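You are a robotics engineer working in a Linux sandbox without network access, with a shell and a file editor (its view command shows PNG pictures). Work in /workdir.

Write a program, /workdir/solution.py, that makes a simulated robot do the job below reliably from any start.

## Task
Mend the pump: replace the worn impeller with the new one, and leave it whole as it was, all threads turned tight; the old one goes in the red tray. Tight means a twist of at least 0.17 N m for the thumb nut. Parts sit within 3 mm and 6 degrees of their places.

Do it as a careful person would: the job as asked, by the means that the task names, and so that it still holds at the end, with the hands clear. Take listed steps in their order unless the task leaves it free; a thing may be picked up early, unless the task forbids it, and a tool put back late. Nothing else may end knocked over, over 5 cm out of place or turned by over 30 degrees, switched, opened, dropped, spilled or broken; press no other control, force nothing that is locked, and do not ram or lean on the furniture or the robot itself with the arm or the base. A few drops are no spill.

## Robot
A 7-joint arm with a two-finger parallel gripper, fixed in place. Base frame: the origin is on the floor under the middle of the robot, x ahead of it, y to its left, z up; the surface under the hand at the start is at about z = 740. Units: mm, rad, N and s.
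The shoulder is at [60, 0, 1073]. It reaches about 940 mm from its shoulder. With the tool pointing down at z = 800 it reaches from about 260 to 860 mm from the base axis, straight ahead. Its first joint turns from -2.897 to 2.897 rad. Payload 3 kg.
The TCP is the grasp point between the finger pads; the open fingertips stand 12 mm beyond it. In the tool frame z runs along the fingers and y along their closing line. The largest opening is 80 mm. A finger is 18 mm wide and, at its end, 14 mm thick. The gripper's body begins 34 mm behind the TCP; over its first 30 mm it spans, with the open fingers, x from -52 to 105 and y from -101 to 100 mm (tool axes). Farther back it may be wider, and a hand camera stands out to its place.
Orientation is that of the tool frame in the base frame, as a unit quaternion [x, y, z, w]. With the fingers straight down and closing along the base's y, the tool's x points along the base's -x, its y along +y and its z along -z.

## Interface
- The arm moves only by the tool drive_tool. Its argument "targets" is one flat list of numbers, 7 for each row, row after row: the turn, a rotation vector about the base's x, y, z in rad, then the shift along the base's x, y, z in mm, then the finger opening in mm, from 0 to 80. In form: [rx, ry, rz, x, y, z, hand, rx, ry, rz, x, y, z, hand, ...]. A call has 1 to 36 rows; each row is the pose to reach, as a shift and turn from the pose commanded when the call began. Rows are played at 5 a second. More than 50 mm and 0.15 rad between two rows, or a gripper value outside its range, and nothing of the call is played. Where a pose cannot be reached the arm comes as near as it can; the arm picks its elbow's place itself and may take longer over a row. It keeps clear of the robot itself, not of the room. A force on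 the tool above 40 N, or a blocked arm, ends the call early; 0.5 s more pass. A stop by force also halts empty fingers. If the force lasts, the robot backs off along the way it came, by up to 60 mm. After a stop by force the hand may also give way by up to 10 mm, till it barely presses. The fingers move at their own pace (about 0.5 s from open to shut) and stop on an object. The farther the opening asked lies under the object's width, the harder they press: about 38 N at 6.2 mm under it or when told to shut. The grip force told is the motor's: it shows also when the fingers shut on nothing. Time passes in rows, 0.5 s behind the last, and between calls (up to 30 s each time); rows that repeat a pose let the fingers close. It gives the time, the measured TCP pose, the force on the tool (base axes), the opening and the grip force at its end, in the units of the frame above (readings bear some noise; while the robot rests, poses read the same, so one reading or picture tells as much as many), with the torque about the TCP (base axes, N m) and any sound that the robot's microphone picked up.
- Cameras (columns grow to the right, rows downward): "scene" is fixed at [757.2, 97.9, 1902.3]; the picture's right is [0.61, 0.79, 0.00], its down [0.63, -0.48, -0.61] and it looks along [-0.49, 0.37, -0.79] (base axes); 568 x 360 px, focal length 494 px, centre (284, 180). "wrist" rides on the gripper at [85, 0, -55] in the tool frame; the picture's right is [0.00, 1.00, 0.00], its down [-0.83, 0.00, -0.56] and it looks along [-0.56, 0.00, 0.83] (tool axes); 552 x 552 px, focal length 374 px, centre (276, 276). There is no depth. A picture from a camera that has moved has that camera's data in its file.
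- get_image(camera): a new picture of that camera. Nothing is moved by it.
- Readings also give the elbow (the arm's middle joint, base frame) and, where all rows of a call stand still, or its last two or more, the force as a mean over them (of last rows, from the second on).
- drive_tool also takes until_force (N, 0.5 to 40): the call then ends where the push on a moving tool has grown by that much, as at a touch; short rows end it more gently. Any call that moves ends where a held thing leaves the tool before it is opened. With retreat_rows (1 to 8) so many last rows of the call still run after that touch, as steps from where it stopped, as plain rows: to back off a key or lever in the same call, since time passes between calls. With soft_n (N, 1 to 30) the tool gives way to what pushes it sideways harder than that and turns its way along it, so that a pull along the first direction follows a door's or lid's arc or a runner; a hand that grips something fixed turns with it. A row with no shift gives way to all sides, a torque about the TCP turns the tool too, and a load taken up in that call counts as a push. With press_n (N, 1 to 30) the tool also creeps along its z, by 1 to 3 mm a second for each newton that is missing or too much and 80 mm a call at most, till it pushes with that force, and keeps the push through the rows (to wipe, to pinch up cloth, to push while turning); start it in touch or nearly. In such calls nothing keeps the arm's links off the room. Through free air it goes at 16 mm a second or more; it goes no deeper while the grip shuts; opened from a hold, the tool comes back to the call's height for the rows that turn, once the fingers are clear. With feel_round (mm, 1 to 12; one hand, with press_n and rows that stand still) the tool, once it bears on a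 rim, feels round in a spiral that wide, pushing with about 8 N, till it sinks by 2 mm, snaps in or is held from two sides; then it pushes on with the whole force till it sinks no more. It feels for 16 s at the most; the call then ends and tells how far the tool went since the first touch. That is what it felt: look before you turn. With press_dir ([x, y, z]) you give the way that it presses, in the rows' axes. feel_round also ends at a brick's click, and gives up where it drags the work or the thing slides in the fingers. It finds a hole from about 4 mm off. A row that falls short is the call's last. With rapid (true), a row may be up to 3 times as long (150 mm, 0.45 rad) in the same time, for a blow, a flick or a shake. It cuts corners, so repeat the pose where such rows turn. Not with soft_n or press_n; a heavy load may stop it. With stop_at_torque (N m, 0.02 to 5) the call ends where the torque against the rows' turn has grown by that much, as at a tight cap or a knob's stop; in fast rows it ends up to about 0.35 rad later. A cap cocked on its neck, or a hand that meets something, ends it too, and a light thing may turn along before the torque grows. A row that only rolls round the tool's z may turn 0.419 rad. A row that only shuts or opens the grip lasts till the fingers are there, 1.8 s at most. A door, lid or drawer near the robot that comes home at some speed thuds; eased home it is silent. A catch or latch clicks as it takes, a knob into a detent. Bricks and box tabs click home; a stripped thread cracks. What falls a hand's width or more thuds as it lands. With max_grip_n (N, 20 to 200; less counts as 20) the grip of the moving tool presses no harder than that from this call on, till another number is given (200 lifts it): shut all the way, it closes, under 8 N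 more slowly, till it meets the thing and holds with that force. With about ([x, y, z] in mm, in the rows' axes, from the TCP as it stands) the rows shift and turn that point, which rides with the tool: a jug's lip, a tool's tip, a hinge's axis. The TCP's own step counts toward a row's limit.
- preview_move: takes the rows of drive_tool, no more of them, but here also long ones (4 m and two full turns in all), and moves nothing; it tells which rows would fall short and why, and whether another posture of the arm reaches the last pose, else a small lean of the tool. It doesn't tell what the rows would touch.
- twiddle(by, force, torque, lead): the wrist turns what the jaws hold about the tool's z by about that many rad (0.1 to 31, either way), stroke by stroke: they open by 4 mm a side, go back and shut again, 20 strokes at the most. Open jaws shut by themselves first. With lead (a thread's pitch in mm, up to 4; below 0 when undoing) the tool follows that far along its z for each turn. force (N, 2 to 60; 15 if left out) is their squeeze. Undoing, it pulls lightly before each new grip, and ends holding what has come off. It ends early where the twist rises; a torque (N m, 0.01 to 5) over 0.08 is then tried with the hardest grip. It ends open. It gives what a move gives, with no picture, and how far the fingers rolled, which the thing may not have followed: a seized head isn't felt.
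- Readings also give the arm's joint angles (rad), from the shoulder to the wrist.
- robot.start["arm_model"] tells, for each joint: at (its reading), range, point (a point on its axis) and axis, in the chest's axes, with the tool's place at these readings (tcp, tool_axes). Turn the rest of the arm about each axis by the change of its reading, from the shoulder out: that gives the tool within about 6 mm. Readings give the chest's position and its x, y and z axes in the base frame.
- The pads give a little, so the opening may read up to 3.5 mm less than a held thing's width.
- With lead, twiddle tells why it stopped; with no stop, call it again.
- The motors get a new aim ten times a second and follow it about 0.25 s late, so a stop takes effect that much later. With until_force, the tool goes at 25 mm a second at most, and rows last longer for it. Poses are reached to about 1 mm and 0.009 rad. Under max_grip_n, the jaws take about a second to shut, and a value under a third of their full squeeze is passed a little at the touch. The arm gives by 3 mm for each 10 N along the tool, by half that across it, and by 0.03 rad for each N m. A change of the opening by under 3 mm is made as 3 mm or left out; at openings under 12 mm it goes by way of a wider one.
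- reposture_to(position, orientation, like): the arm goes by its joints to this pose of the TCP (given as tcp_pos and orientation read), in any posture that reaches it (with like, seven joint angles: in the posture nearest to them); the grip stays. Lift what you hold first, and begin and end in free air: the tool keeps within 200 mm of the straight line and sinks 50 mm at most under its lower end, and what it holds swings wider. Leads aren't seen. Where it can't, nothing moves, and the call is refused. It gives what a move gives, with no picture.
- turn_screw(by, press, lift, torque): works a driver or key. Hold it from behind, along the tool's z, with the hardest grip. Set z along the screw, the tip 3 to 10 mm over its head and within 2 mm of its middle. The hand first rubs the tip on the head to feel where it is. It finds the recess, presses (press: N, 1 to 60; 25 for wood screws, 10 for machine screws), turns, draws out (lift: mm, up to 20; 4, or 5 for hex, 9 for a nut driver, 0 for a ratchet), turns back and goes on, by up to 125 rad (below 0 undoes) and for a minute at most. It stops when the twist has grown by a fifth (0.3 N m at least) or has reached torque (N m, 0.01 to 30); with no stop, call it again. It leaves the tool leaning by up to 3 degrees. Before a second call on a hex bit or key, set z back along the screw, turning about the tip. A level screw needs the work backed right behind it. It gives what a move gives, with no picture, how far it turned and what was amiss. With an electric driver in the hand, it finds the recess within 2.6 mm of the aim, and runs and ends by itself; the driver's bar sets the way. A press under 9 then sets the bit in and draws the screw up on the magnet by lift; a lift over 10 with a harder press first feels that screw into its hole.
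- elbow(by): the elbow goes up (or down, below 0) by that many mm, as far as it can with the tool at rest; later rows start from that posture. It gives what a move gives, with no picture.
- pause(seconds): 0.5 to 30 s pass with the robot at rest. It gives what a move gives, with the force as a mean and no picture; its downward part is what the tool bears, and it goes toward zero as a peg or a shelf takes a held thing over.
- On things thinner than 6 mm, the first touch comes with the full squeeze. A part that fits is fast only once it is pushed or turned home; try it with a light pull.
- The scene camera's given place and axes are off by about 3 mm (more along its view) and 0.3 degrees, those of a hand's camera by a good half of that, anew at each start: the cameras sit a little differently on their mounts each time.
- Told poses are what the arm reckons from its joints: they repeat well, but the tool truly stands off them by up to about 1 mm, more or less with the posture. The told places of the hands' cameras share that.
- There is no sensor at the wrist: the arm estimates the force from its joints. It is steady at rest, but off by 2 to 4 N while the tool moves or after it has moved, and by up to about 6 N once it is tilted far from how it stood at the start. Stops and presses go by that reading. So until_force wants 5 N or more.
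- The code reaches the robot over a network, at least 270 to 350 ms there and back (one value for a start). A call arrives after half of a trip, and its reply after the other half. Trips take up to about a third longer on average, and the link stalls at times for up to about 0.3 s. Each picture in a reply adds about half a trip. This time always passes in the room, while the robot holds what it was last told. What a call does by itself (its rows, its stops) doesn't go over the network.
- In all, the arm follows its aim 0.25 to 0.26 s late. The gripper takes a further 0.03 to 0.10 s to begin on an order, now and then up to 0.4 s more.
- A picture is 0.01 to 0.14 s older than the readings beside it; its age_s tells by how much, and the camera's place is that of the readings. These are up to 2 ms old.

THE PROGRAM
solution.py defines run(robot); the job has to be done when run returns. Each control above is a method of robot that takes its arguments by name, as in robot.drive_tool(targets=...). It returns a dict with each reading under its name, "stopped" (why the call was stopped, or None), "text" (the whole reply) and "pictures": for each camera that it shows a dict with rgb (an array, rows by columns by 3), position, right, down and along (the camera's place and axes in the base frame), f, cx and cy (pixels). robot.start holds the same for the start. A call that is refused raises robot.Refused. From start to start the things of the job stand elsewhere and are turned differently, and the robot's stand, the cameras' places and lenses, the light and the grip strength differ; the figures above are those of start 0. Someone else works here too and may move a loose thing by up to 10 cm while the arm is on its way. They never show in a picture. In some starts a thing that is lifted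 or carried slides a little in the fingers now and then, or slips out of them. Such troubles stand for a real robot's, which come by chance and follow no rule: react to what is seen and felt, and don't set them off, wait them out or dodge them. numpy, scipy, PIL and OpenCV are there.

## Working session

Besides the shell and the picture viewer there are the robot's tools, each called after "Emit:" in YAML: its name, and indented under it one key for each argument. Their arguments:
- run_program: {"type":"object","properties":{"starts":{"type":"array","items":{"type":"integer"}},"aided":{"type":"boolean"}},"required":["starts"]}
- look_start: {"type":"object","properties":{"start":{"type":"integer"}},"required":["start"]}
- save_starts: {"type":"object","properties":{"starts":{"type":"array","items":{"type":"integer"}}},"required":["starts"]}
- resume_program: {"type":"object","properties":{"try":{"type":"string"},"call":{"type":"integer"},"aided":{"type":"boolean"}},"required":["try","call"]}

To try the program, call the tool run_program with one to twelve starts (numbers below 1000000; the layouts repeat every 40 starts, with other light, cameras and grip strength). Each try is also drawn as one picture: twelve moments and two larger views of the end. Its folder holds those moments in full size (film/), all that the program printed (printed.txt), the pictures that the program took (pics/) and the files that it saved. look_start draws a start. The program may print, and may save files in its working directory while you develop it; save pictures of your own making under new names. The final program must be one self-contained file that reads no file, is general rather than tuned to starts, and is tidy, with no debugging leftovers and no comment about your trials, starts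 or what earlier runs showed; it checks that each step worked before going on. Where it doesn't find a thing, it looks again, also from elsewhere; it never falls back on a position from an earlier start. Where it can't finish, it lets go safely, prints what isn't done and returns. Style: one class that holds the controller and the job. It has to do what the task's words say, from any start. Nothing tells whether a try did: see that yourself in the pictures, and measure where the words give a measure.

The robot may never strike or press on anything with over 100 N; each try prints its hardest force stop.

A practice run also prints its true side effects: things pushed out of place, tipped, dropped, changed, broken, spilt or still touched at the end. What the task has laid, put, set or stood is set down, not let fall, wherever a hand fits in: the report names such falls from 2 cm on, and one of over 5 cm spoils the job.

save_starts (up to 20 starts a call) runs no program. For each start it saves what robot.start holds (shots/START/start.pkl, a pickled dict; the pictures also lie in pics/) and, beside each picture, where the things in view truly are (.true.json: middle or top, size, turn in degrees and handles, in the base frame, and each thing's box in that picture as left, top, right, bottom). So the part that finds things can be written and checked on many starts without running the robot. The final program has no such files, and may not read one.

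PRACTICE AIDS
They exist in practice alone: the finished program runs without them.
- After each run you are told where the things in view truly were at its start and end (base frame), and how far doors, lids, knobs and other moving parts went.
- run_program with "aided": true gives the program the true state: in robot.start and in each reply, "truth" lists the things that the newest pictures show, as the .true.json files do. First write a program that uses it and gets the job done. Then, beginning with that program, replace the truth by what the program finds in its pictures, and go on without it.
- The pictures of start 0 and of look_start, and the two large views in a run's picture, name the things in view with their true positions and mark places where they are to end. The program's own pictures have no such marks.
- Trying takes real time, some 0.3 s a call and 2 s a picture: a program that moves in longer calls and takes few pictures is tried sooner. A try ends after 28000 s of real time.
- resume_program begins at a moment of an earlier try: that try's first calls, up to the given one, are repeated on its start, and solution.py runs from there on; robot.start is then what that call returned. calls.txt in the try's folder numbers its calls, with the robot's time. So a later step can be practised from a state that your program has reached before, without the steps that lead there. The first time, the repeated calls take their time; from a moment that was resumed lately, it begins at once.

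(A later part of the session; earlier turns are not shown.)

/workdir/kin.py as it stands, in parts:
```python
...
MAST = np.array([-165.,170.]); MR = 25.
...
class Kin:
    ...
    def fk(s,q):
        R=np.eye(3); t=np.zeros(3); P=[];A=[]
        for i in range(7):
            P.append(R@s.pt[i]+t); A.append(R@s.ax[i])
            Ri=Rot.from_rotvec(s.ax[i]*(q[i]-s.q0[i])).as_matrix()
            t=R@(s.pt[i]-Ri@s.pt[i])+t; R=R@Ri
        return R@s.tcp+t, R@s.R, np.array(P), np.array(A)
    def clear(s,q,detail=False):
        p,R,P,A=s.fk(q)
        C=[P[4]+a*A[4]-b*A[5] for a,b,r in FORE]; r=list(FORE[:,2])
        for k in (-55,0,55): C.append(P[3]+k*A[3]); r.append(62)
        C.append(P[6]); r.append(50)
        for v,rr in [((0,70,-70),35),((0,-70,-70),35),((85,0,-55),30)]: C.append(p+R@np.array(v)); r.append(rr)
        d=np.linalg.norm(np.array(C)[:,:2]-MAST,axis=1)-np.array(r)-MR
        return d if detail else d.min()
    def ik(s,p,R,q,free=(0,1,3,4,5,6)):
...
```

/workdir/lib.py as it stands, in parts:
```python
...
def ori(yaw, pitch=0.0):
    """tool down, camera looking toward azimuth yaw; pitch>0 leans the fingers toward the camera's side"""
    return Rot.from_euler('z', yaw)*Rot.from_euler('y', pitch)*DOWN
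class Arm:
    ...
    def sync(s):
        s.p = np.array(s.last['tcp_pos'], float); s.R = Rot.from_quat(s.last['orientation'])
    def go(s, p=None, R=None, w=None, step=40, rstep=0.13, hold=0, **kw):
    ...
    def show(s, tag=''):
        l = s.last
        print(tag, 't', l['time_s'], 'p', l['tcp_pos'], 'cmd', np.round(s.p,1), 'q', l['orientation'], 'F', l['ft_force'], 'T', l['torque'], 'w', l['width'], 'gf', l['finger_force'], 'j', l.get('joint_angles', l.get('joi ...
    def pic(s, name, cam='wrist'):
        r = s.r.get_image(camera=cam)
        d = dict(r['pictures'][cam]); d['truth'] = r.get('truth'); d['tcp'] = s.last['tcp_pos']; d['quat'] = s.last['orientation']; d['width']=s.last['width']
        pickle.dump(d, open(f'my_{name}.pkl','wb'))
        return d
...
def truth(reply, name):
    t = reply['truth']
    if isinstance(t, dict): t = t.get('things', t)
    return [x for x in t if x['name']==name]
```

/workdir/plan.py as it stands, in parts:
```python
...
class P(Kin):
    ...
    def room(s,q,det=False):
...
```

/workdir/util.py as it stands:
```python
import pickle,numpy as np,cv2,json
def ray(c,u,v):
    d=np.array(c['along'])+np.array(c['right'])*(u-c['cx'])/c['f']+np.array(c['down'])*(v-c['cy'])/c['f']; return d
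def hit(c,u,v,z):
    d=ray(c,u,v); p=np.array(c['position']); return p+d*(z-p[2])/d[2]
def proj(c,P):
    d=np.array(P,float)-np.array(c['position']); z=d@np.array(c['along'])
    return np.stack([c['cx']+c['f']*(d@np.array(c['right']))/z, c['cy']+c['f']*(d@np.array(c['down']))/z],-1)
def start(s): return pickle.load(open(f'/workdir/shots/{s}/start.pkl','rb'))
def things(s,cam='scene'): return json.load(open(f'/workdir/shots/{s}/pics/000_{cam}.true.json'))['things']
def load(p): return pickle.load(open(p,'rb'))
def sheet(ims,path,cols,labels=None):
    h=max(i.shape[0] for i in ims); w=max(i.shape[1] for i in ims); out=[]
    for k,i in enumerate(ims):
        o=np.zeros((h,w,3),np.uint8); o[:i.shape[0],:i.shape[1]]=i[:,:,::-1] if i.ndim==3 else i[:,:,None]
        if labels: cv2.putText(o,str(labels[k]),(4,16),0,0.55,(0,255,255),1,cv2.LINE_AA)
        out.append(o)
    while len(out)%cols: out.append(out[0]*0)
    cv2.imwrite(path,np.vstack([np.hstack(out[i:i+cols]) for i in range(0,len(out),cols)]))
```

```bash
cd /workdir; cat > plan2.py <<'EOF'
from plan import *
ks=[P(start(s)) for s in (0,3,15,22)]
goal=np.array([1.3,-0.09,0,2.15,0,1.08,0])
def first(k):
    q=k.q0.copy(); p,R,Pt,A=k.fk(q)
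    side=A[5]*[1,1,0]; side/=np.linalg.norm(side)
    fwd=A[4]*[1,1,0]; fwd/=np.linalg.norm(fwd)
    s=(MAST-Pt[4][:2])@fwd[:2]; t=(MAST-Pt[4][:2])@side[:2]
    print('s,t',s,t)
    for _ in range(50):
        f=lambda q:(lambda P,A:np.array([(MAST-P[4][:2])@A[4][:2]/np.linalg.norm(A[4][:2]),(MAST-P[4][:2])@A[5][:2]/np.linalg.norm(A[5][:2])]))(*k.fk(q)[2:])
        e=np.array([-110,-135])-f(q); J=np.array([(f(q+1e-4*d)-f(q))/1e-4 for d in np.eye(7)]).T[:,:4]
        q[:4]+=0.3*np.linalg.pinv(J)@e
    return q
V=[np.array(v) for v in ([1.4,-1.04,0.84,2.2,0.7,1.74,1.6],[1.75,-1.3,0.45,2.15,0.5,2.1,1.6],[1.7,-1.1,-0.3,2.2,0,1.9,1.2])]
def prof(k,qs): return [[k.room(a+(b-a)*t) for t in np.linspace(0,1,9)] for a,b in zip(qs,qs[1:])]
F=[first(k) for k in ks]
for k,f in zip(ks,F):
    print(f); print(np.round(prof(k,[k.q0,f]+V+[goal])))
rng=np.random.default_rng(0)
def score(V):
    v=np.concatenate([np.ravel(prof(k,[f,V[0]]))[1:] for k,f in zip(ks,F)]+[np.ravel(prof(ks[0],list(V)+[goal]))])
    return -10*np.log(np.exp(-v/10).sum())
V=np.array([V[0],V[2]]); V=np.array([[1.6,-1.2,0.7,2.2,0.6,1.8,1.5],[1.6,-1.2,-0.1,2.2,0,1.9,1.2]]); best=score(V)
for i in range(1500):
    W=V+rng.normal(size=V.shape)*0.06*(rng.random(V.shape)<0.3); W=np.clip(W,ks[0].lim[:,0]+.3,ks[0].lim[:,1]-.3); W[:,3]=np.minimum(W[:,3],2.6)
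    sc=score(W)
    if sc>best: V,best=W,sc
print(best,V)
for k,f in zip(ks,F): print(np.round(prof(k,[k.q0,f]+list(V)+[goal])))
for v in V: p,R,Pt,A=ks[0].fk(v); print(p,R[:,2],Pt[3],Pt[4])
EOF
time python3 plan2.py
```

```text
s,t -108.9872374212209 2.5300243969712652
s,t -89.85988941272464 -31.088469225010428
s,t -105.4955336397037 25.125445606151093
s,t -113.92804401345865 -0.07960071242956929
[ 1.04 -0.67  1.29  2.05  0.56  1.34  1.69]
[[ 12.  24.  29.  34.  43.  52.  30.   9. -12.]
 [-12.  -3.   6.  14.  23.  32.  42.  44.  33.]
 [ 33.  19.   4.  -8. -14.  -9.   2.  17.  32.]
 [ 32.  -1. -18. -14.   7.  28.  54.  84. 123.]
 [123.  95.  79.  74.  72.  81.  98.  87.  78.]]
[ 1.09 -0.63  1.28  2.06  0.6   1.33  1.8 ]
[[ 15.  21.  29.  38.  46.  28.  10.  -7. -24.]
 [-24. -13.  -3.   7.  18.  28.  39.  44.  33.]
 [ 33.  19.   4.  -8. -14.  -9.   2.  17.  32.]
 [ 32.  -1. -18. -15.   7.  28.  54.  84. 123.]
 [123.  95.  79.  74.  72.  81.  98.  87.  78.]]
[ 0.96 -0.74  1.3   2.05  0.58  1.39  1.57]
[[  4.  18.  22.  26.  34.  46.  53.  31.   7.]
 [  7.  12.  18.  24.  30.  37.  44.  44.  34.]
 [ 34.  19.   4.  -8. -14. -10.   2.  16.  32.]
 [ 32.  -1. -18. -15.   7.  28.  54.  84. 123.]
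 [123.  95.  79.  74.  72.  81.  98.  87.  78.]]
[ 0.97 -0.73  1.34  2.09  0.65  1.24  1.62]
[[  7.  15.  22.  31.  41.  52.  35.  12. -10.]
 [-10.  -3.   5.  13.  21.  30.  40.  47.  33.]
 [ 33.  19.   4.  -8. -14. -10.   2.  16.  31.]
 [ 31.  -1. -18. -15.   7.  28.  54.  84. 123.]
 [123.  95.  79.  74.  73.  81.  98.  87.  78.]]
5.0739065931368454 [[ 2.56 -1.43  0.11  2.6   0.22  2.82  0.22]
 [ 1.55 -1.26 -1.09  1.76 -0.14  2.82  1.78]]
[[ 12.  24.  29.  34.  43.  52.  30.   9. -12.]
 [-12.  26.  50.  48.  54.  59.  67.  64.  54.]
 [ 54.  80.  98. 113. 129. 147. 164. 172. 176.]
 [176. 206. 222. 232. 204. 159. 121.  93.  78.]]
[[ 15.  21.  29.  38.  46.  28.  10.  -7. -24.]
 [-24.  17.  54.  53.  53.  57.  68.  63.  54.]
 [ 54.  80.  98. 112. 129. 147. 164. 172. 176.]
 [176. 206. 222. 232. 204. 159. 121.  93.  78.]]
[[  4.  18.  22.  26.  34.  46.  53.  31.   7.]
 [  7.  24.  39.  43.  54.  58.  67.  65.  54.]
 [ 54.  80.  98. 112. 129. 147. 164. 172. 176.]
 [176. 206. 222. 232. 204. 159. 121.  93.  78.]]
[[  7.  15.  22.  31.  41.  52.  35.  12. -10.]
 [-10.  23.  47.  44.  55.  63.  67.  63.  54.]
 [ 54.  80.  98. 113. 129. 147. 164. 172. 176.]
 [176. 206. 222. 232. 204. 159. 121.  93.  78.]]
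[ 100.66  -83.56 1221.58] [ 0.64 -0.4  -0.65] [ 307.11 -172.43 1199.3 ] [  21.91  -21.04 1422.82]
[ 315.09 -172.99 1243.95] [-0.86 -0.02 -0.51] [ 127.48 -291.11 1205.08] [ 476.14 -249.71 1381.  ]
real	0m16.998s
user	0m16.995s
sys	0m0.068s
```

```bash
cd /workdir; sed -i 's/np.array(\[-110,-135\])/np.array([-110,-100])/' plan2.py; python3 - <<'EOF'
import re
s=open('/workdir/plan2.py').read()
s=s.replace("return -10*np.log(np.exp(-v/10).sum())","return -10*np.log(np.exp(-v/10).sum())-2*np.linalg.norm(np.diff(np.array([F[0]]+list(V)+[goal]),axis=0),axis=1).sum()")
s=s.replace("for k,f in zip(ks,F):\n    print(f); print(np.round(prof(k,[k.q0,f]+V+[goal])))","print(F)")
s=s.replace("range(1500)","range(2500)")
open('/workdir/plan2.py','w').write(s)
EOF
python3 plan2.py
```

```text
s,t -108.9872374212209 2.5300243969712652
s,t -89.85988941272464 -31.088469225010428
s,t -105.4955336397037 25.125445606151093
s,t -113.92804401345865 -0.07960071242956929
[array([ 1.02, -0.66,  1.23,  2.1 ,  0.56,  1.34,  1.69]), array([ 1.06, -0.62,  1.22,  2.11,  0.6 ,  1.33,  1.8 ]), array([ 0.94, -0.73,  1.24,  2.1 ,  0.58,  1.39,  1.57]), array([ 0.94, -0.72,  1.28,  2.15,  0.65,  1.24,  1.62])]
7.9026767242476765 [[ 2.44 -1.43  0.32  2.6   0.71  2.82  0.84]
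 [ 1.73 -1.43 -0.37  2.06  0.42  2.23  0.48]]
[[ 12.  22.  25.  30.  35.  41.  48.  43.  27.]
 [ 27.  40.  56.  62.  71.  77.  93.  93.  88.]
 [ 88.  97.  82.  71.  86. 118. 110. 127. 142.]
 [142. 106.  79.  94.  84.  75.  85.  93.  78.]]
[[ 15.  20.  26.  32.  39.  46.  40.  27.  15.]
 [ 15.  30.  56.  68.  71.  76.  92.  94.  88.]
 [ 88.  97.  82.  70.  86. 118. 110. 127. 142.]
 [142. 106.  79.  93.  84.  75.  85.  92.  78.]]
[[  4.  15.  23.  25.  30.  37.  47.  56.  45.]
 [ 45.  45.  44.  56.  71.  78.  93.  93.  88.]
 [ 88.  97.  82.  71.  86. 118. 110. 127. 142.]
 [142. 106.  79.  94.  84.  75.  85.  93.  78.]]
[[  7.  12.  17.  23.  29.  36.  44.  51.  33.]
 [ 33.  42.  51.  60.  72.  82.  91.  91.  88.]
 [ 88.  97.  81.  70.  86. 118. 110. 127. 142.]
 [142. 106.  79.  94.  84.  75.  85.  92.  78.]]
[  40.57 -174.02 1216.61] [ 0.62 -0.49 -0.62] [ 273.55 -214.79 1195.52] [ -26.07  -73.95 1406.74]
[  94.06   -6.71 1406.06] [-0.66  0.14 -0.74] [ 138.47 -293.1  1194.13] [ 249.5  -115.92 1526.55]
```

```bash
cd /workdir; cat > e4.py <<'EOF'
def run(robot):
    np.set_printoptions(precision=3,suppress=True,linewidth=200)
    a = Arm(robot); k = Kin(robot.start)
    m = truth(robot.start,'pump motor')[0]; c = np.array(m['centre']); py = math.radians(m['yaw'])
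    az=math.atan2(c[1],c[0]-60)
    def st(tag):
        q=np.array(a.last['joint angles']); print(tag,a.last['time_s'],a.last['tcp_pos'],q,round(k.clear(q)),a.last['elbow'],a.last['stopped'],[x for x in a.last if 'lean' in x])
    def to(q):
        p,R,_,_=k.fk(q)
        try:
            a.last=robot.reposture_to(position=[float(v) for v in p],orientation=[float(v) for v in Rot.from_matrix(R).as_quat()],like=[float(v) for v in q]); a.sync()
        except robot.Refused as e:
            print('refused',q,e); return False
        print('want',q,p); st('got'); return True
    g,e=k.ik(np.array([60+520*math.cos(az),520*math.sin(az),1080]),ori(az).as_matrix(),[az,0,0,2.1,0,1.1,0])
    st('start')
    f=lambda q:(lambda P,A:np.array([(MAST-P[4][:2])@A[4][:2]/np.linalg.norm(A[4][:2]),(MAST-P[4][:2])@A[5][:2]/np.linalg.norm(A[5][:2])]))(*k.fk(q)[2:])
    print(f(k.q0))
    q=k.q0.copy()
    if f(q)[1]<70 and -250<f(q)[0]<0:
        for _ in range(50):
            e=np.array([-110,-100])-f(q); J=np.array([(f(q+1e-4*d)-f(q))/1e-4 for d in np.eye(7)]).T[:,:4]
            q[:4]+=0.3*np.linalg.pinv(J)@e
        for v in (q,np.array([2.4,-1.4,0.32,2.6,0.7,2.7,0.84]),np.array([1.7,-1.4,-0.37,2.06,0.4,2.2,0.5])):
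            if not to(v): return
    to(g)
EOF
cat lib.py kin.py e4.py > solution.py
```

```text
(no output)
```

Emit:
run_program:
  starts: [0,3,15,22,1,4]
  aided: true

```text
start 0: the program ran to its end; ended at 5 s after 3 calls; force stops 1, the hardest at 40 N; side effects: none; picture: runs/011_start0/film.png
truly, at the start (base frame, mm): pump motor middle [71.0, 683.0, 806.0], turned 26.0 degrees; pump seal middle [71.0, 683.0, 808.0], turned 26.0 degrees; new impeller middle [268.0, 648.0, 761.0], turned -20.0 degrees; pump housing middle [76.0, 672.0, 839.0], turned 26.0 degrees; thumb nut middle [28.0, 662.0, 856.0], turned 26.0 degrees; thumb nut middle [114.0, 704.0, 856.0], turned 26.0 degrees; red tray top [431.0, 646.0, 753.0], turned -90.0 degrees
truly, at the end (base frame, mm): pump motor middle [71.0, 683.0, 806.0], turned 26.0 degrees; new impeller middle [268.0, 648.0, 761.0], turned -20.0 degrees; pump housing middle [76.0, 672.0, 839.0], turned 26.0 degrees; thumb nut middle [28.0, 662.0, 856.0], turned 26.0 degrees; thumb nut middle [114.0, 704.0, 856.0], turned 26.0 degrees; red tray top [431.0, 646.0, 753.0], turned -90.0 degrees
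start 0.0 [-186.3, 365.9, 1118.6] [ 1.007 -0.689  0.958  2.29   0.565  1.337  1.689] 12 [-85.0, -103.0, 1347.0] None []
[-108.987    2.53 ]
want [ 1.018 -0.661  1.225  2.099  0.565  1.337  1.689] [-330.147  315.176 1115.541]
got 2.6 [-317.6, 322.6, 1114.4] [ 1.051 -0.599  1.196  2.119  0.504  1.309  1.738] 46 [-83.1, -95.2, 1351.3] the arm was blocked (forearm on something outside); the commanded pose is now the measured one ['the forearm leant on something, up to 46 N']
want [ 2.4  -1.4   0.32  2.6   0.7   2.7   0.84] [   7.089 -160.757 1208.459]
got 4.4 [-297.7, 233.0, 1120.7] [ 1.267 -0.733  1.049  2.201  0.534  1.531  1.585] 42 [-62.2, -150.9, 1334.9] the force on the tool passed its limit at 40 N (the readings are from after the stop); the commanded pose is now the measured one ['the forearm leant on something, up to 55 N']
refused [ 1.7  -1.4  -0.37  2.06  0.4   2.2   0.5 ] it found no way there; nothing moved

start 3: the program ran to its end; ended at 6 s after 4 calls; force stops 0; side effects: none; picture: runs/011_start3/film.png
truly, at the start (base frame, mm): pump motor middle [39.0, 791.0, 806.0], turned 13.0 degrees; new impeller middle [34.0, 660.0, 761.0], turned 123.0 degrees; pump housing middle [42.0, 779.0, 839.0], turned 13.0 degrees; thumb nut middle [-7.0, 781.0, 856.0], turned 13.0 degrees; thumb nut middle [86.0, 801.0, 856.0], turned 13.0 degrees; red tray top [325.0, 724.0, 753.0], turned -91.0 degrees
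truly, at the end (base frame, mm): pump motor middle [39.0, 791.0, 806.0], turned 13.0 degrees; new impeller middle [34.0, 660.0, 761.0], turned 123.0 degrees; pump housing middle [42.0, 779.0, 839.0], turned 13.0 degrees; thumb nut middle [-7.0, 781.0, 856.0], turned 13.0 degrees; thumb nut middle [86.0, 801.0, 856.0], turned 13.0 degrees; red tray top [325.0, 724.0, 753.0], turned -91.0 degrees
start 0.0 [-234.5, 336.4, 1110.7] [ 1.077 -0.707  1.009  2.283  0.597  1.333  1.796] 15 [-83.0, -118.0, 1342.0] None []
[-89.86  -31.088]
want [ 1.06  -0.624  1.217  2.109  0.597  1.334  1.795] [-342.476  300.184 1111.586]
got 1.4 [-342.7, 299.9, 1111.4] [ 1.07  -0.611  1.215  2.11   0.588  1.326  1.799] 59 [-83.9, -100.9, 1348.0] None []
want [ 2.4  -1.4   0.32  2.6   0.7   2.7   0.84] [   6.836 -160.762 1208.454]
got 3.9 [-306.1, 243.0, 1110.7] [ 1.225 -0.719  1.073  2.21   0.602  1.497  1.641] 40 [-69.1, -143.1, 1336.9] the arm was blocked; the commanded pose is now the measured one ['the forearm leant on something, up to 87 N']
want [ 1.7  -1.4  -0.37  2.06  0.4   2.2   0.5 ] [  95.643    7.375 1407.254]
got 5.7 [-275.1, 215.9, 1143.8] [ 1.204 -0.874  0.972  2.203  0.649  1.728  1.459] 21 [-79.9, -174.0, 1311.0] the arm was blocked; the commanded pose is now the measured one ['the forearm leant on something, up to 52 N']
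refused [ 1.597 -0.088  0.     2.149  0.     1.08  -0.001] it found no way there; nothing moved

start 15: the program ran to its end; ended at 6 s after 4 calls; force stops 0; side effects: none; picture: runs/011_start15/film.png
truly, at the start (base frame, mm): pump motor middle [98.0, 793.0, 806.0], turned 3.0 degrees; new impeller middle [379.0, 676.0, 761.0], turned -162.0 degrees; pump housing middle [99.0, 781.0, 839.0], turned 3.0 degrees; thumb nut middle [50.0, 790.0, 856.0], turned 3.0 degrees; thumb nut middle [146.0, 796.0, 856.0], turned 3.0 degrees; red tray top [188.0, 605.0, 753.0], turned 37.0 degrees
truly, at the end (base frame, mm): pump motor middle [98.0, 793.0, 806.0], turned 3.0 degrees; new impeller middle [379.0, 676.0, 761.0], turned -162.0 degrees; pump housing middle [99.0, 781.0, 839.0], turned 3.0 degrees; thumb nut middle [50.0, 790.0, 856.0], turned 3.0 degrees; thumb nut middle [146.0, 796.0, 856.0], turned 3.0 degrees; red tray top [188.0, 605.0, 753.0], turned 37.0 degrees
start 0.0 [-139.8, 362.9, 1128.0] [ 0.97  -0.773  0.88   2.34   0.583  1.393  1.566] 5 [-96.0, -115.1, 1336.1] None []
[-105.496   25.125]
want [ 0.944 -0.731  1.236  2.099  0.582  1.393  1.566] [-308.704  326.524 1110.759]
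got 1.6 [-309.2, 326.3, 1111.1] [ 0.948 -0.724  1.236  2.098  0.574  1.391  1.574] 63 [-114.0, -108.0, 1328.1] None []
want [ 2.4  -1.4   0.32  2.6   0.7   2.7   0.84] [   7.027 -160.683 1208.268]
got 3.9 [-299.4, 289.6, 1112.3] [ 1.105 -0.684  1.147  2.155  0.515  1.431  1.576] 52 [-85.0, -120.8, 1339.0] the arm was blocked; the commanded pose is now the measured one ['the forearm leant on something, up to 49 N']
want [ 1.7  -1.4  -0.37  2.06  0.4   2.2   0.5 ] [  95.753    7.487 1407.138]
got 5.8 [-291.3, 279.5, 1122.3] [ 1.185 -0.684  1.096  2.169  0.438  1.436  1.606] 46 [-72.0, -130.0, 1342.1] the arm was blocked; the commanded pose is now the measured one ['the forearm leant on something, up to 60 N']
refused [ 1.523 -0.088  0.     2.149 -0.     1.08   0.   ] it found no way there; nothing moved

start 22: the program ran to its end; ended at 5 s after 3 calls; force stops 0; side effects: none; picture: runs/011_start22/film.png
truly, at the start (base frame, mm): pump motor middle [162.0, 694.0, 806.0], turned 27.0 degrees; pump seal middle [162.0, 694.0, 808.0], turned 27.0 degrees; new impeller middle [330.0, 705.0, 761.0], turned 109.0 degrees; pump housing middle [167.0, 683.0, 839.0], turned 27.0 degrees; thumb nut middle [119.0, 672.0, 856.0], turned 27.0 degrees; thumb nut middle [205.0, 716.0, 856.0], turned 27.0 degrees; red tray top [461.0, 748.0, 753.0], turned -87.0 degrees
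truly, at the end (base frame, mm): pump motor middle [162.0, 694.0, 806.0], turned 27.0 degrees; new impeller middle [330.0, 705.0, 761.0], turned 109.0 degrees; pump housing middle [167.0, 683.0, 839.0], turned 27.0 degrees; thumb nut middle [119.0, 672.0, 856.0], turned 27.0 degrees; thumb nut middle [205.0, 716.0, 856.0], turned 27.0 degrees; red tray top [461.0, 748.0, 753.0], turned -87.0 degrees
start 0.0 [-174.7, 371.2, 1066.8] [ 0.93  -0.71   1.059  2.384  0.649  1.236  1.618] 6 [-102.9, -98.1, 1338.8] None []
[-113.928   -0.08 ]
want [ 0.945 -0.715  1.278  2.149  0.649  1.236  1.619] [-324.955  339.239 1091.063]
got 2.7 [-205.8, 368.5, 1071.0] [ 1.007 -0.627  1.063  2.347  0.572  1.185  1.674] 9 [-83.0, -91.0, 1353.1] the arm was blocked (forearm on something outside); the commanded pose is now the measured one ['the forearm leant on something, up to 58 N']
want [ 2.4  -1.4   0.32  2.6   0.7   2.7   0.84] [   7.001 -160.51  1208.432]
got 5.0 [-224.8, 328.3, 1062.5] [ 1.14  -0.599  1.021  2.37   0.541  1.239  1.709] 16 [-63.0, -100.0, 1357.8] the arm was blocked (forearm on something outside); the commanded pose is now the measured one ['the forearm leant on something, up to 58 N']
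refused [ 1.7  -1.4  -0.37  2.06  0.4   2.2   0.5 ] it found no way there; nothing moved

start 1: the program ran to its end; ended at 3 s after 1 calls; force stops 0; side effects: none; picture: runs/011_start1/film.png
truly, at the start (base frame, mm): pump motor middle [47.0, 615.0, 806.0], turned -20.0 degrees; pump seal middle [47.0, 615.0, 808.0], turned -20.0 degrees; new impeller middle [314.0, 609.0, 761.0], turned 55.0 degrees; pump housing middle [43.0, 604.0, 839.0], turned -20.0 degrees; thumb nut middle [2.0, 632.0, 856.0], turned -20.0 degrees; thumb nut middle [92.0, 599.0, 856.0], turned -20.0 degrees; red tray top [412.0, 626.0, 753.0], turned -91.0 degrees
truly, at the end (base frame, mm): pump motor middle [47.0, 615.0, 806.0], turned -20.0 degrees; pump seal middle [47.0, 615.0, 808.0], turned -20.0 degrees; new impeller middle [314.0, 609.0, 761.0], turned 55.0 degrees; pump housing middle [43.0, 604.0, 839.0], turned -20.0 degrees; thumb nut middle [2.0, 632.0, 856.0], turned -20.0 degrees; thumb nut middle [92.0, 599.0, 856.0], turned -20.0 degrees; red tray top [412.0, 626.0, 753.0], turned -91.0 degrees; drain pump board middle [144.0, 691.0, 744.0], turned -1.0 degrees
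start 0.0 [-78.9, 374.5, 1056.0] [ 1.679 -0.449  0.234  2.559  0.12   1.023  1.827] -2 [47.9, -66.0, 1393.0] None []
[-87.643 135.972]
want [ 1.592 -0.088  0.     2.149 -0.     1.081 -0.   ] [  49.011  519.884 1080.   ]
got 3.3 [49.0, 519.4, 1079.9] [ 1.613 -0.089 -0.021  2.15   0.     1.082 -0.002] 119 [58.8, 53.9, 1395.0] None []

start 4: the program ran to its end; ended at 3 s after 1 calls; force stops 0; side effects: none; picture: runs/011_start4/film.png
truly, at the start (base frame, mm): pump motor middle [57.0, 740.0, 806.0], turned 5.0 degrees; new impeller middle [168.0, 612.0, 761.0], turned 36.0 degrees; pump housing middle [59.0, 727.0, 839.0], turned 5.0 degrees; thumb nut middle [10.0, 735.0, 856.0], turned 5.0 degrees; thumb nut middle [105.0, 744.0, 856.0], turned 5.0 degrees; red tray top [270.0, 668.0, 753.0], turned -173.0 degrees
truly, at the end (base frame, mm): pump motor middle [57.0, 740.0, 806.0], turned 5.0 degrees; pump seal middle [57.0, 740.0, 808.0], turned 5.0 degrees; new impeller middle [168.0, 612.0, 761.0], turned 36.0 degrees; pump housing middle [59.0, 727.0, 839.0], turned 5.0 degrees; thumb nut middle [10.0, 735.0, 856.0], turned 5.0 degrees; thumb nut middle [105.0, 744.0, 856.0], turned 5.0 degrees; red tray top [270.0, 668.0, 753.0], turned -173.0 degrees; drain pump board middle [38.0, 753.0, 744.0], turned -1.0 degrees; tray middle [270.0, 668.0, 760.0], turned -83.0 degrees
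start 0.0 [-52.2, 391.7, 1055.1] [ 1.337 -0.461  0.485  2.531  0.243  1.04   1.655] 1 [5.0, -63.8, 1389.1] None []
[-124.309  130.57 ]
want [ 1.575 -0.088  0.     2.149 -0.     1.081 -0.002] [  57.892  519.996 1080.   ]
got 3.1 [58.2, 519.7, 1080.1] [ 1.482 -0.089  0.089  2.149  0.012  1.084 -0.009] 116 [57.0, 54.1, 1395.1] None []
```

```bash
cd /workdir; cat > e5.py <<'EOF'
def run(robot):
    a = Arm(robot)
    a.go([300,480,1300], ori(math.pi/2)); a.show()
    a.go([300,480,1300], ori(math.radians(170))); a.show()
    a.go([150,480,1300], ori(math.radians(215), -0.9)); a.show(); a.pic('m0')
    a.go([50,520,1250], ori(math.radians(225), -1.0)); a.show(); a.pic('m1')
    a.go([-100,520,1200], ori(math.radians(240), -1.0)); a.show(); a.pic('m2')
    a.go([-200,520,1150], ori(math.radians(255), -1.0)); a.show(); a.pic('m3')
EOF
cat lib.py kin.py e5.py > solution.py
```

```text
(no output)
```

Emit:
run_program:
  starts: [8]
  aided: true

```text
start 8: the program ran to its end; ended at 16 s after 10 calls; force stops 0; side effects: none; picture: runs/012_start8/film.png
truly, at the start (base frame, mm): pump motor middle [73.0, 626.0, 806.0], turned -6.0 degrees; pump seal middle [73.0, 626.0, 808.0], turned -6.0 degrees; new impeller middle [203.0, 563.0, 761.0], turned -175.0 degrees; pump housing middle [72.0, 614.0, 839.0], turned -6.0 degrees; thumb nut middle [25.0, 631.0, 856.0], turned -6.0 degrees; thumb nut middle [121.0, 621.0, 856.0], turned -6.0 degrees; red tray top [371.0, 540.0, 753.0], turned 133.0 degrees; tray middle [371.0, 540.0, 760.0], turned -137.0 degrees; drain pump board middle [182.0, 693.0, 744.0], turned -4.0 degrees
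truly, at the end (base frame, mm): pump motor middle [73.0, 626.0, 806.0], turned -6.0 degrees; pump seal middle [73.0, 626.0, 808.0], turned -6.0 degrees; new impeller middle [203.0, 563.0, 761.0], turned -175.0 degrees; pump housing middle [72.0, 614.0, 839.0], turned -6.0 degrees; thumb nut middle [25.0, 631.0, 856.0], turned -6.0 degrees; thumb nut middle [121.0, 621.0, 856.0], turned -6.0 degrees; red tray top [371.0, 540.0, 753.0], turned 133.0 degrees
 t 3.4 p [299.9, 480.3, 1300.0] cmd [ 300.  480. 1300.] q [0.708, -0.706, 0.0, -0.001] F [-0.4, -1.0, -0.9] T [-0.03, 0.15, -0.25] w 80.0 gf 0.1 j [1.236, -0.03, -0.124, 1.513, -0.003, 1.656, -0.461]
 t 6.5 p [299.8, 480.0, 1300.3] cmd [ 300.  480. 1300.] q [0.996, -0.087, -0.001, 0.0] F [-1.1, 0.3, 0.1] T [0.05, -0.1, -0.26] w 80.0 gf 0.1 j [1.21, -0.028, -0.099, 1.511, 0.0, 1.66, -1.859]
 t 9.3 p [150.3, 479.7, 1300.0] cmd [ 150.  480. 1300.] q [0.859, 0.273, -0.414, 0.13] F [-1.4, -1.1, -3.4] T [-0.15, 0.39, -0.28] w 80.0 gf 0.1 j [1.223, 0.321, -0.117, 1.127, 0.651, 2.428, -2.325]
 t 11.3 p [50.5, 520.1, 1249.8] cmd [  50.  520. 1250.] q [0.81, 0.336, -0.443, 0.184] F [-2.2, -0.1, -2.2] T [-0.31, 0.06, -0.13] w 80.0 gf 0.1 j [1.328, 0.435, 0.009, 1.131, 0.686, 2.377, -2.286]
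 t 13.6 p [-100.3, 519.6, 1200.0] cmd [-100.  520. 1200.] q [0.76, 0.438, -0.416, 0.24] F [-2.8, -1.4, -1.8] T [-0.09, 0.38, -0.05] w 80.0 gf 0.1 j [1.553, 0.492, 0.106, 1.169, 0.627, 2.269, -2.307]
 t 15.6 p [-199.3, 519.3, 1150.4] cmd [-200.  520. 1150.] q [0.697, 0.534, -0.38, 0.291] F [-1.7, -3.4, -2.2] T [0.07, 0.1, -0.08] w 80.0 gf 0.1 j [1.702, 0.731, 0.227, 0.911, 0.511, 2.311, -2.321]
```

```bash
cd /workdir; python3 -c "
from util import *
import glob
R=sorted(glob.glob('runs/*_start8'))[-1]+'/'
ims=[]
for n in sorted(glob.glob(R+'my_m*.pkl')):
    c=load(n); im=(255*(c['rgb']/255.)**0.6).astype(np.uint8)
    ims.append(im[::-1,::-1])
c=load('runs/005_start8/my_mast.pkl');ims.append((255*(c['rgb']/255.)**0.6).astype(np.uint8)[::-1,::-1])
ims.append(cv2.imread('runs/011_start3/film/'+sorted(__import__('os').listdir('runs/011_start3/film'))[-1])[:,:552,::-1])
sheet(ims,'tmp/b.png',3)
"
```

```text
(no output)
```

View /workdir/tmp/b.png

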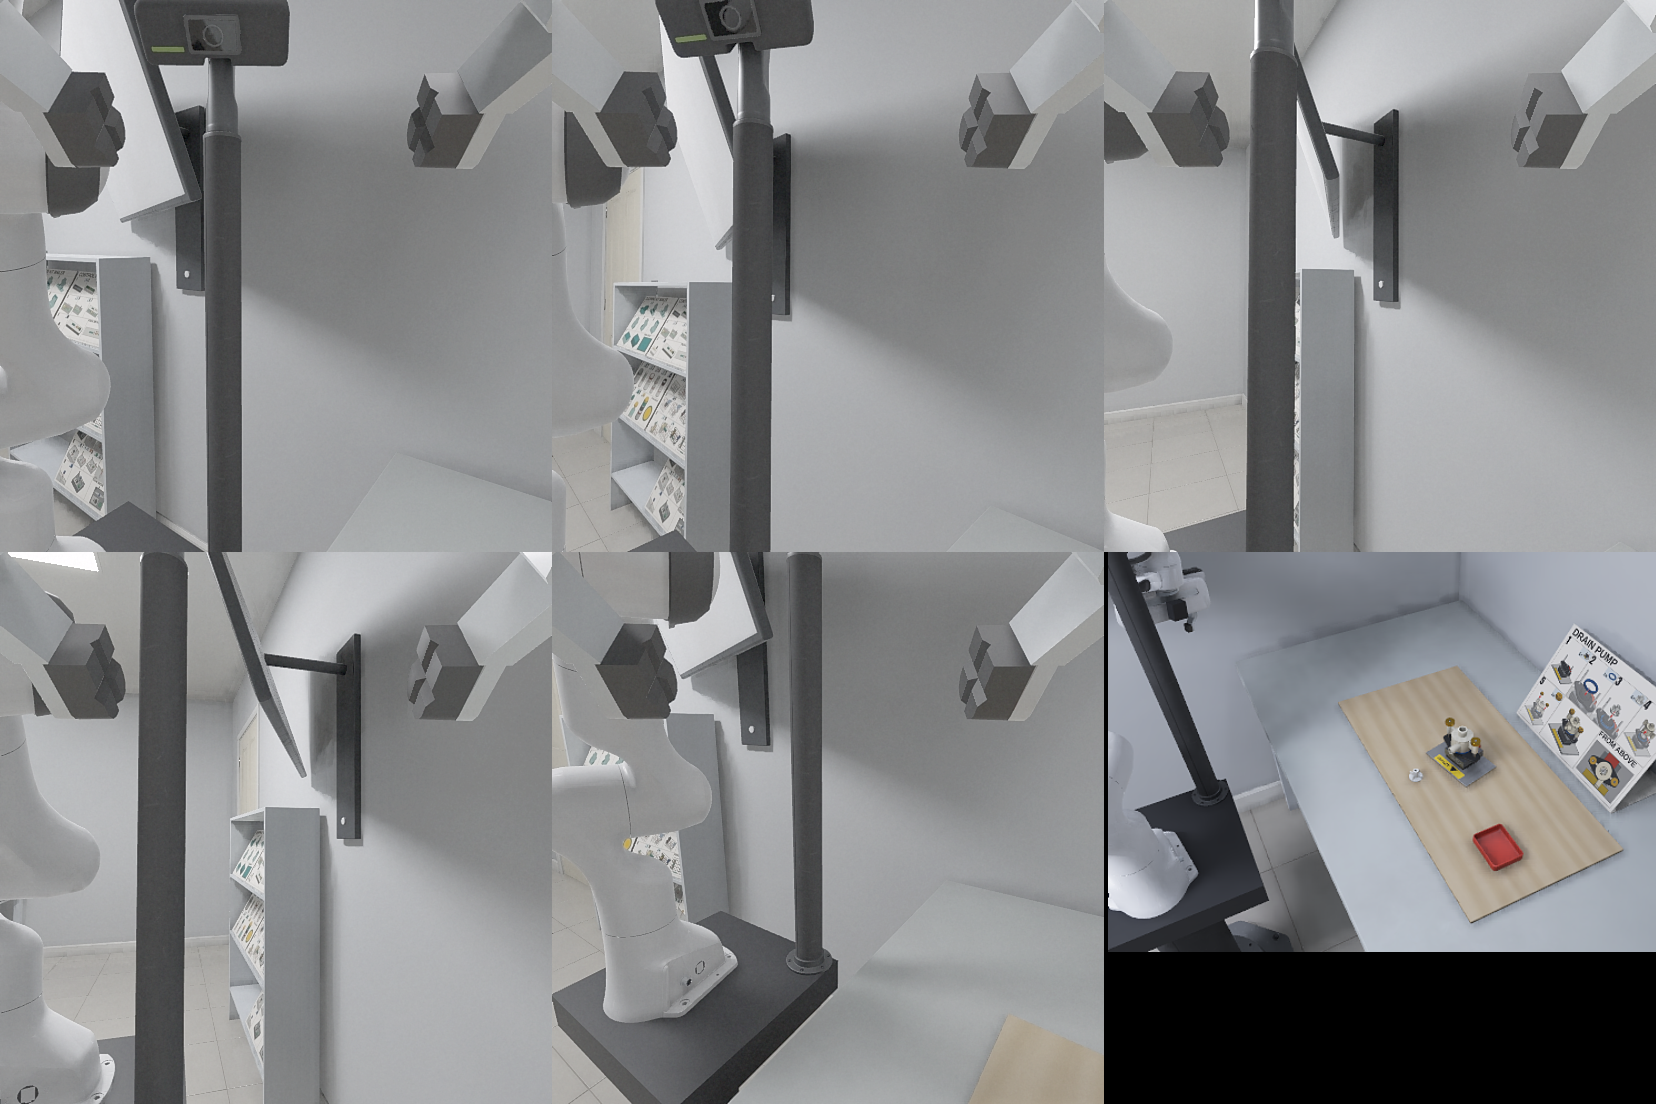

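```bash
cd /workdir; python3 -c "
from util import *
from kin import *
np.set_printoptions(precision=0,suppress=True,linewidth=200)
C={f'm{i}':load(f'runs/012_start8/my_m{i}.pkl') for i in range(4)}; C['x']=load('runs/005_start8/my_mast.pkl')
def tri(obs):
    A=0;b=0
    for n,u,v in obs:
        d=ray(C[n],551-u,551-v); d/=np.linalg.norm(d); M=np.eye(3)-np.outer(d,d); A=A+M; b=b+M@np.array(C[n]['position'])
    return np.linalg.solve(A,b)
f=tri([('m0',122,219),('m1',165,247),('m2',232,236),('m3',303,223),('x',129,124)]); n=tri([('m0',193,199),('m2',231,179),('m3',270,158),('x',216,84)])
print('far',f,'near',n, 'bracket',tri([('m0',186,274),('m2',277,284),('m3',343,269),('x',199,177)]))
e=(f-n)/np.linalg.norm(f-n)
for nm,u,v in [('m3',213,0),('m2',190,48),('m0',133,10)]:
    d=ray(C[nm],551-u,551-v); p=np.array(C[nm]['position']); print(p+d*((n-p)@e)/(d@e))
for s,q in [(0,[0.918, -0.777, 1.002, 2.281, 0.644, 1.391, 1.623]),(0,[1.051,-0.599,1.196,2.119,0.504,1.309,1.738]),(0,[1.267,-0.733,1.049,2.201,0.534,1.531,1.585]),(22,[1.007,-0.627,1.063,2.347,0.572,1.185,1.674]),(15,[1.105,-0.684,1.147,2.155,0.515,1.431,1.576]),(3,[1.225,-0.719,1.073,2.21,0.602,1.497,1.641]),(15,[0.948,-0.724,1.236,2.098,0.574,1.391,1.574]),(15,[0.546, -1.166, 0.927, 2.381, 0.834, 1.669, 1.133])]:
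    k=Kin(start(s)); p,R,P,A=k.fk(q); print(s,'elbow',P[3],'wrist',P[4],'fore',P[4]-260*A[4],'back',P[4]-140*A[4]+75*A[5])
"

```

```text
far [-727. -958. 1386.] near [-355.  -97. 1372.] bracket [-722. -542. 1165.]
[-246. -139. 1684.]
[-276. -126. 1638.]
[-241. -140. 1732.]
0 elbow [-110. -109. 1330.] wrist [-181.  278. 1326.] fore [-167.   22. 1372.] back [-248.  136. 1351.]
0 elbow [ -83.  -95. 1351.] wrist [-290.  237. 1321.] fore [-182.   10. 1387.] back [-299.   82. 1351.]
0 elbow [ -62. -151. 1335.] wrist [-287.  171. 1337.] fore [-168.  -56. 1380.] back [-288.   13. 1353.]
22 elbow [ -83.  -91. 1353.] wrist [-192.  279. 1277.] fore [-151.   40. 1372.] back [-244.  138. 1327.]
15 elbow [ -85. -121. 1339.] wrist [-290.  213. 1324.] fore [-185.  -18. 1378.] back [-301.   56. 1345.]
3 elbow [ -69. -143. 1337.] wrist [-284.  185. 1327.] fore [-172.  -44. 1378.] back [-291.   28. 1352.]
15 elbow [-113. -108. 1328.] wrist [-299.  238. 1318.] fore [-210.   -1. 1367.] back [-320.   81. 1335.]
15 elbow [-206.  -84. 1243.] wrist [-101.  283. 1335.] fore [-211.   49. 1310.] back [-228.  188. 1322.]
```

```bash
cd /workdir; cat > e5.py <<'EOF'
def run(robot):
    a = Arm(robot); k=Kin(robot.start)
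    g,e=k.ik(np.array([200,500,1150.]),ori(1.57).as_matrix(),[1.3,0,0,2.1,0,1.1,0])
    a.last=robot.reposture_to(position=[200,500,1150],orientation=[float(v) for v in ori(1.57).as_quat()],like=[float(v) for v in g]); a.sync()
    a.go([200,480,1250], ori(math.radians(170)))
    a.go([150,480,1300], ori(math.radians(215), -0.9)); a.pic('m0')
    a.go([-100,520,1200], ori(math.radians(240), -1.0)); a.pic('m1')
    a.go([-200,520,1150], ori(math.radians(255), -1.0)); a.pic('m2')
    a.go([-150,520,1150], ori(math.radians(190), -0.3)); a.pic('m3')
EOF
cat lib.py kin.py e5.py > solution.py
```

```text
(no output)
```

Emit:
run_program:
  starts: [24,20,8]
  aided: true

```text
start 24: the program ran to its end; ended at 20 s after 10 calls; force stops 0; side effects: none; picture: runs/013_start24/film.png
truly, at the start (base frame, mm): pump motor middle [91.0, 608.0, 806.0], turned 28.0 degrees; pump seal middle [91.0, 608.0, 808.0], turned 28.0 degrees; new impeller middle [258.0, 583.0, 761.0], turned -139.0 degrees; pump housing middle [97.0, 597.0, 839.0], turned 28.0 degrees; thumb nut middle [49.0, 585.0, 856.0], turned 28.0 degrees; thumb nut middle [134.0, 630.0, 856.0], turned 28.0 degrees; red tray top [393.0, 624.0, 753.0], turned -92.0 degrees; drain pump board middle [126.0, 695.0, 744.0], turned -2.0 degrees
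truly, at the end (base frame, mm): pump motor middle [91.0, 608.0, 806.0], turned 28.0 degrees; pump seal middle [91.0, 608.0, 808.0], turned 28.0 degrees; new impeller middle [258.0, 583.0, 761.0], turned -139.0 degrees; pump housing middle [97.0, 597.0, 839.0], turned 28.0 degrees; thumb nut middle [49.0, 585.0, 856.0], turned 28.0 degrees; thumb nut middle [134.0, 630.0, 856.0], turned 28.0 degrees; red tray top [393.0, 624.0, 753.0], turned -92.0 degrees

start 20: the program ran to its end; ended at 19 s after 10 calls; force stops 0; side effects: none; picture: runs/013_start20/film.png
truly, at the start (base frame, mm): pump motor middle [41.0, 614.0, 806.0], turned -9.0 degrees; pump seal middle [41.0, 614.0, 808.0], turned -9.0 degrees; new impeller middle [186.0, 557.0, 761.0], turned -120.0 degrees; pump housing middle [39.0, 602.0, 839.0], turned -9.0 degrees; thumb nut middle [-6.0, 622.0, 856.0], turned -9.0 degrees; thumb nut middle [89.0, 607.0, 856.0], turned -9.0 degrees; red tray top [307.0, 609.0, 753.0], turned 171.0 degrees; drain pump board middle [60.0, 689.0, 744.0], turned -1.0 degrees
truly, at the end (base frame, mm): pump motor middle [41.0, 614.0, 806.0], turned -9.0 degrees; new impeller middle [186.0, 557.0, 761.0], turned -120.0 degrees; pump housing middle [39.0, 602.0, 839.0], turned -9.0 degrees; thumb nut middle [-6.0, 622.0, 856.0], turned -9.0 degrees; thumb nut middle [89.0, 607.0, 856.0], turned -9.0 degrees; red tray top [307.0, 609.0, 753.0], turned 171.0 degrees

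start 8: the program ran to its end; ended at 18 s after 10 calls; force stops 0; side effects: none; picture: runs/013_start8/film.png
truly, at the start (base frame, mm): pump motor middle [73.0, 626.0, 806.0], turned -6.0 degrees; pump seal middle [73.0, 626.0, 808.0], turned -6.0 degrees; new impeller middle [203.0, 563.0, 761.0], turned -175.0 degrees; pump housing middle [72.0, 614.0, 839.0], turned -6.0 degrees; thumb nut middle [25.0, 631.0, 856.0], turned -6.0 degrees; thumb nut middle [121.0, 621.0, 856.0], turned -6.0 degrees; red tray top [371.0, 540.0, 753.0], turned 133.0 degrees; tray middle [371.0, 540.0, 760.0], turned -137.0 degrees; drain pump board middle [182.0, 693.0, 744.0], turned -4.0 degrees
truly, at the end (base frame, mm): pump motor middle [73.0, 626.0, 806.0], turned -6.0 degrees; pump seal middle [73.0, 626.0, 808.0], turned -6.0 degrees; new impeller middle [203.0, 563.0, 761.0], turned -175.0 degrees; pump housing middle [72.0, 614.0, 839.0], turned -6.0 degrees; thumb nut middle [25.0, 631.0, 856.0], turned -6.0 degrees; thumb nut middle [121.0, 621.0, 856.0], turned -6.0 degrees; red tray top [371.0, 540.0, 753.0], turned 133.0 degrees
```

```bash
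cd /workdir; python3 -c "
from util import *
import glob
ims=[]
for n in sorted(glob.glob('runs/013*/my_m*.pkl')):
    print(n)
    c=load(n); im=(255*(c['rgb']/255.)**0.6).astype(np.uint8)
    ims.append(np.ascontiguousarray(im[::-1,::-1][:420,:420]))
sheet(ims,'tmp/b.png',4)
"
```

```text
runs/013_start20/my_m0.pkl
runs/013_start20/my_m1.pkl
runs/013_start20/my_m2.pkl
runs/013_start20/my_m3.pkl
runs/013_start24/my_m0.pkl
runs/013_start24/my_m1.pkl
runs/013_start24/my_m2.pkl
runs/013_start24/my_m3.pkl
runs/013_start8/my_m0.pkl
runs/013_start8/my_m1.pkl
runs/013_start8/my_m2.pkl
runs/013_start8/my_m3.pkl
```

View /workdir/tmp/b.png

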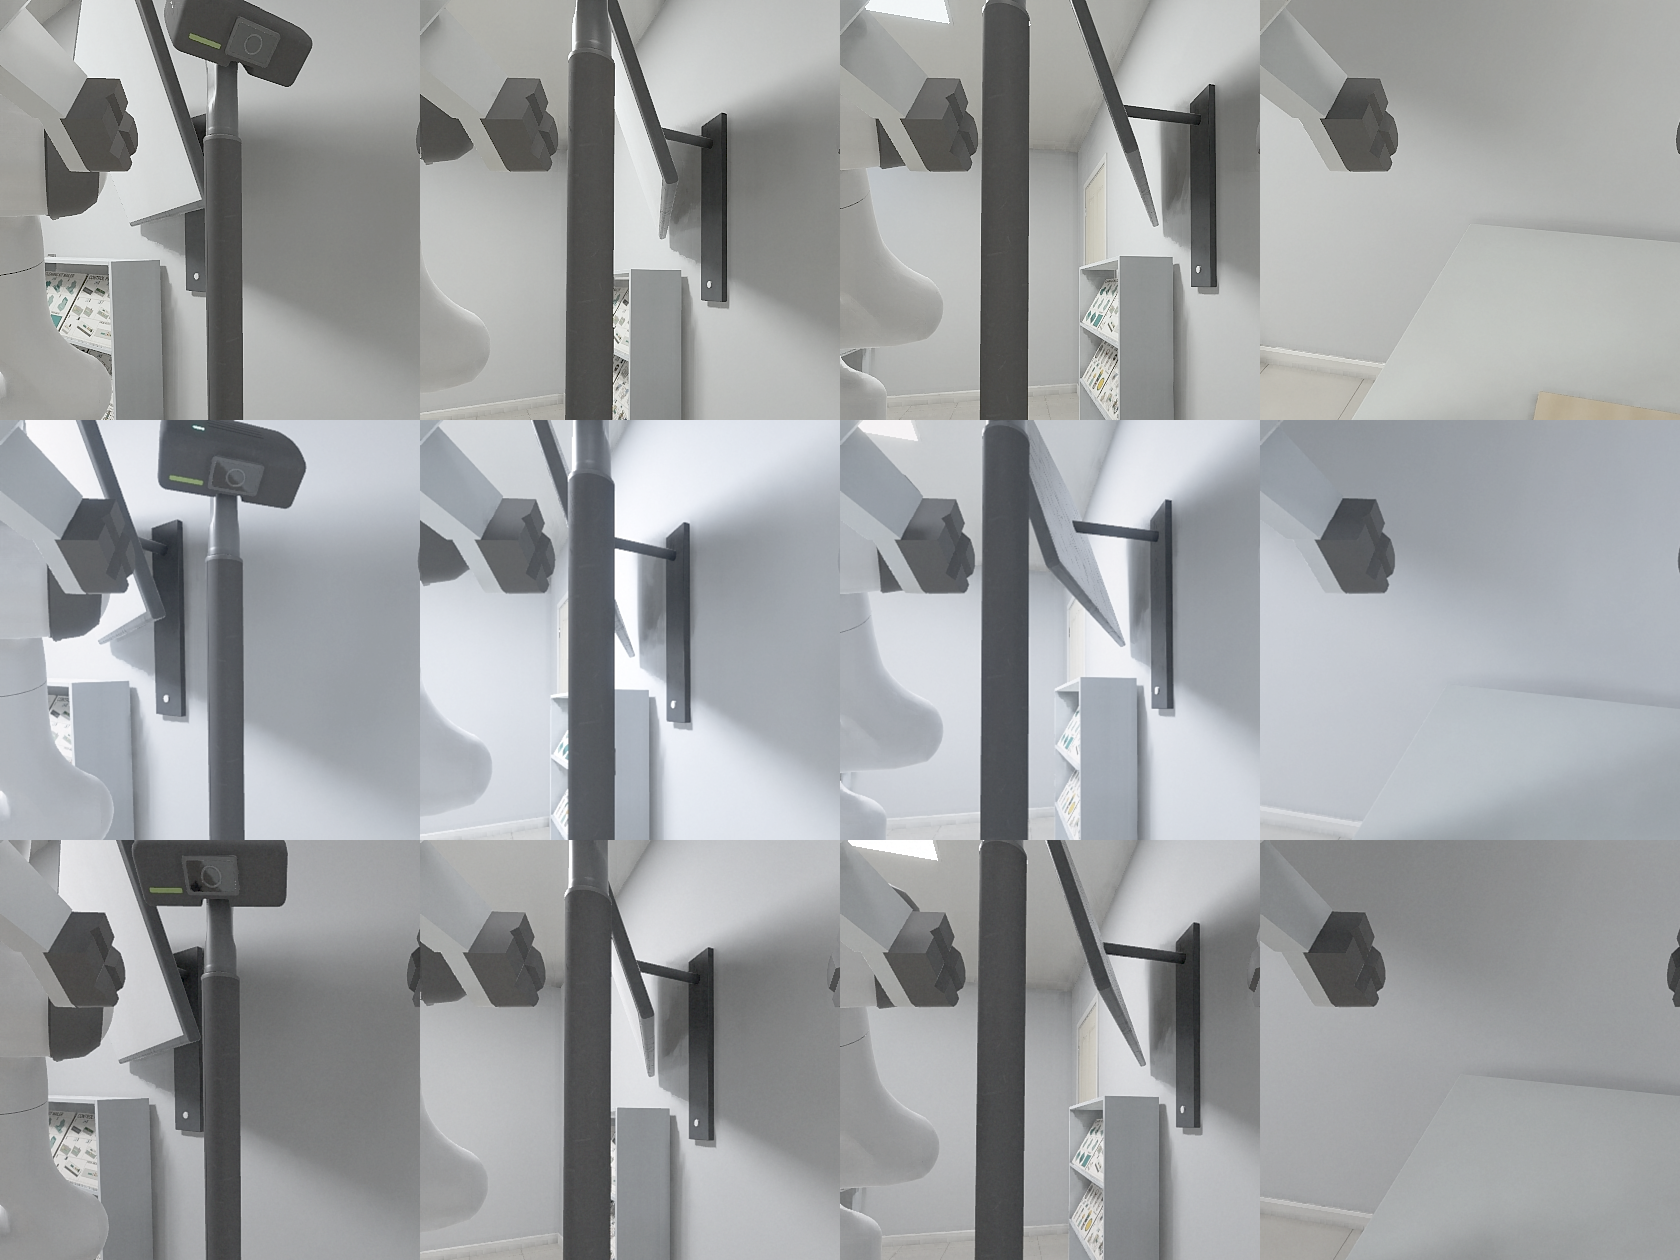

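```bash
cd /workdir; python3 -c "
from util import *
np.set_printoptions(precision=0,suppress=True,linewidth=200)
def tri(C,obs):
    A=0;b=0
    for n,u,v in obs:
        d=ray(C[n],551-u,551-v); d/=np.linalg.norm(d); M=np.eye(3)-np.outer(d,d); A=A+M; b=b+M@np.array(C[n]['position'])
    X=np.linalg.solve(A,b); return X,[np.round(551-proj(C[n],X)-[u,v]) for n,u,v in obs]
for s,near,far,tc in [(24,[(0,160,197),(2,218,148)],[(0,101,220),(1,213,236),(2,283,225)],(192,264)),(20,[(0,207,203),(1,252,180),(2,292,152)],[(0,132,223),(1,244,238),(2,317,225)],(213,223)),(8,[(0,195,200),(1,229,178),(2,266,147)],[(0,122,220),(1,233,236),(2,304,224)],(203,235))]:
    C=[load(f'runs/013_start{s}/my_m{i}.pkl') for i in range(4)]
    print(s,tri(C,near),tri(C,far),hit(C[3],551-tc[0],551-tc[1],740))
"

```

```text
24 (array([-252.,  -84., 1364.]), [array([-0.,  0.]), array([ 0., -0.])]) (array([-638., -966., 1372.]), [array([0., 1.]), array([-1., -1.]), array([ 1., -0.])]) [-601.  276.  740.]
20 (array([-401.,  -97., 1376.]), [array([ 0., -1.]), array([-1.,  2.]), array([ 0., -1.])]) (array([-798., -974., 1383.]), [array([-0.,  1.]), array([-0., -1.]), array([ 0., -0.])]) [-764.  268.  740.]
8 (array([-343.,  -76., 1370.]), [array([0., 0.]), array([ 0., -1.]), array([-0.,  1.])]) (array([-736., -956., 1383.]), [array([0., 1.]), array([-1., -1.]), array([1., 0.])]) [-708.  265.  740.]
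```

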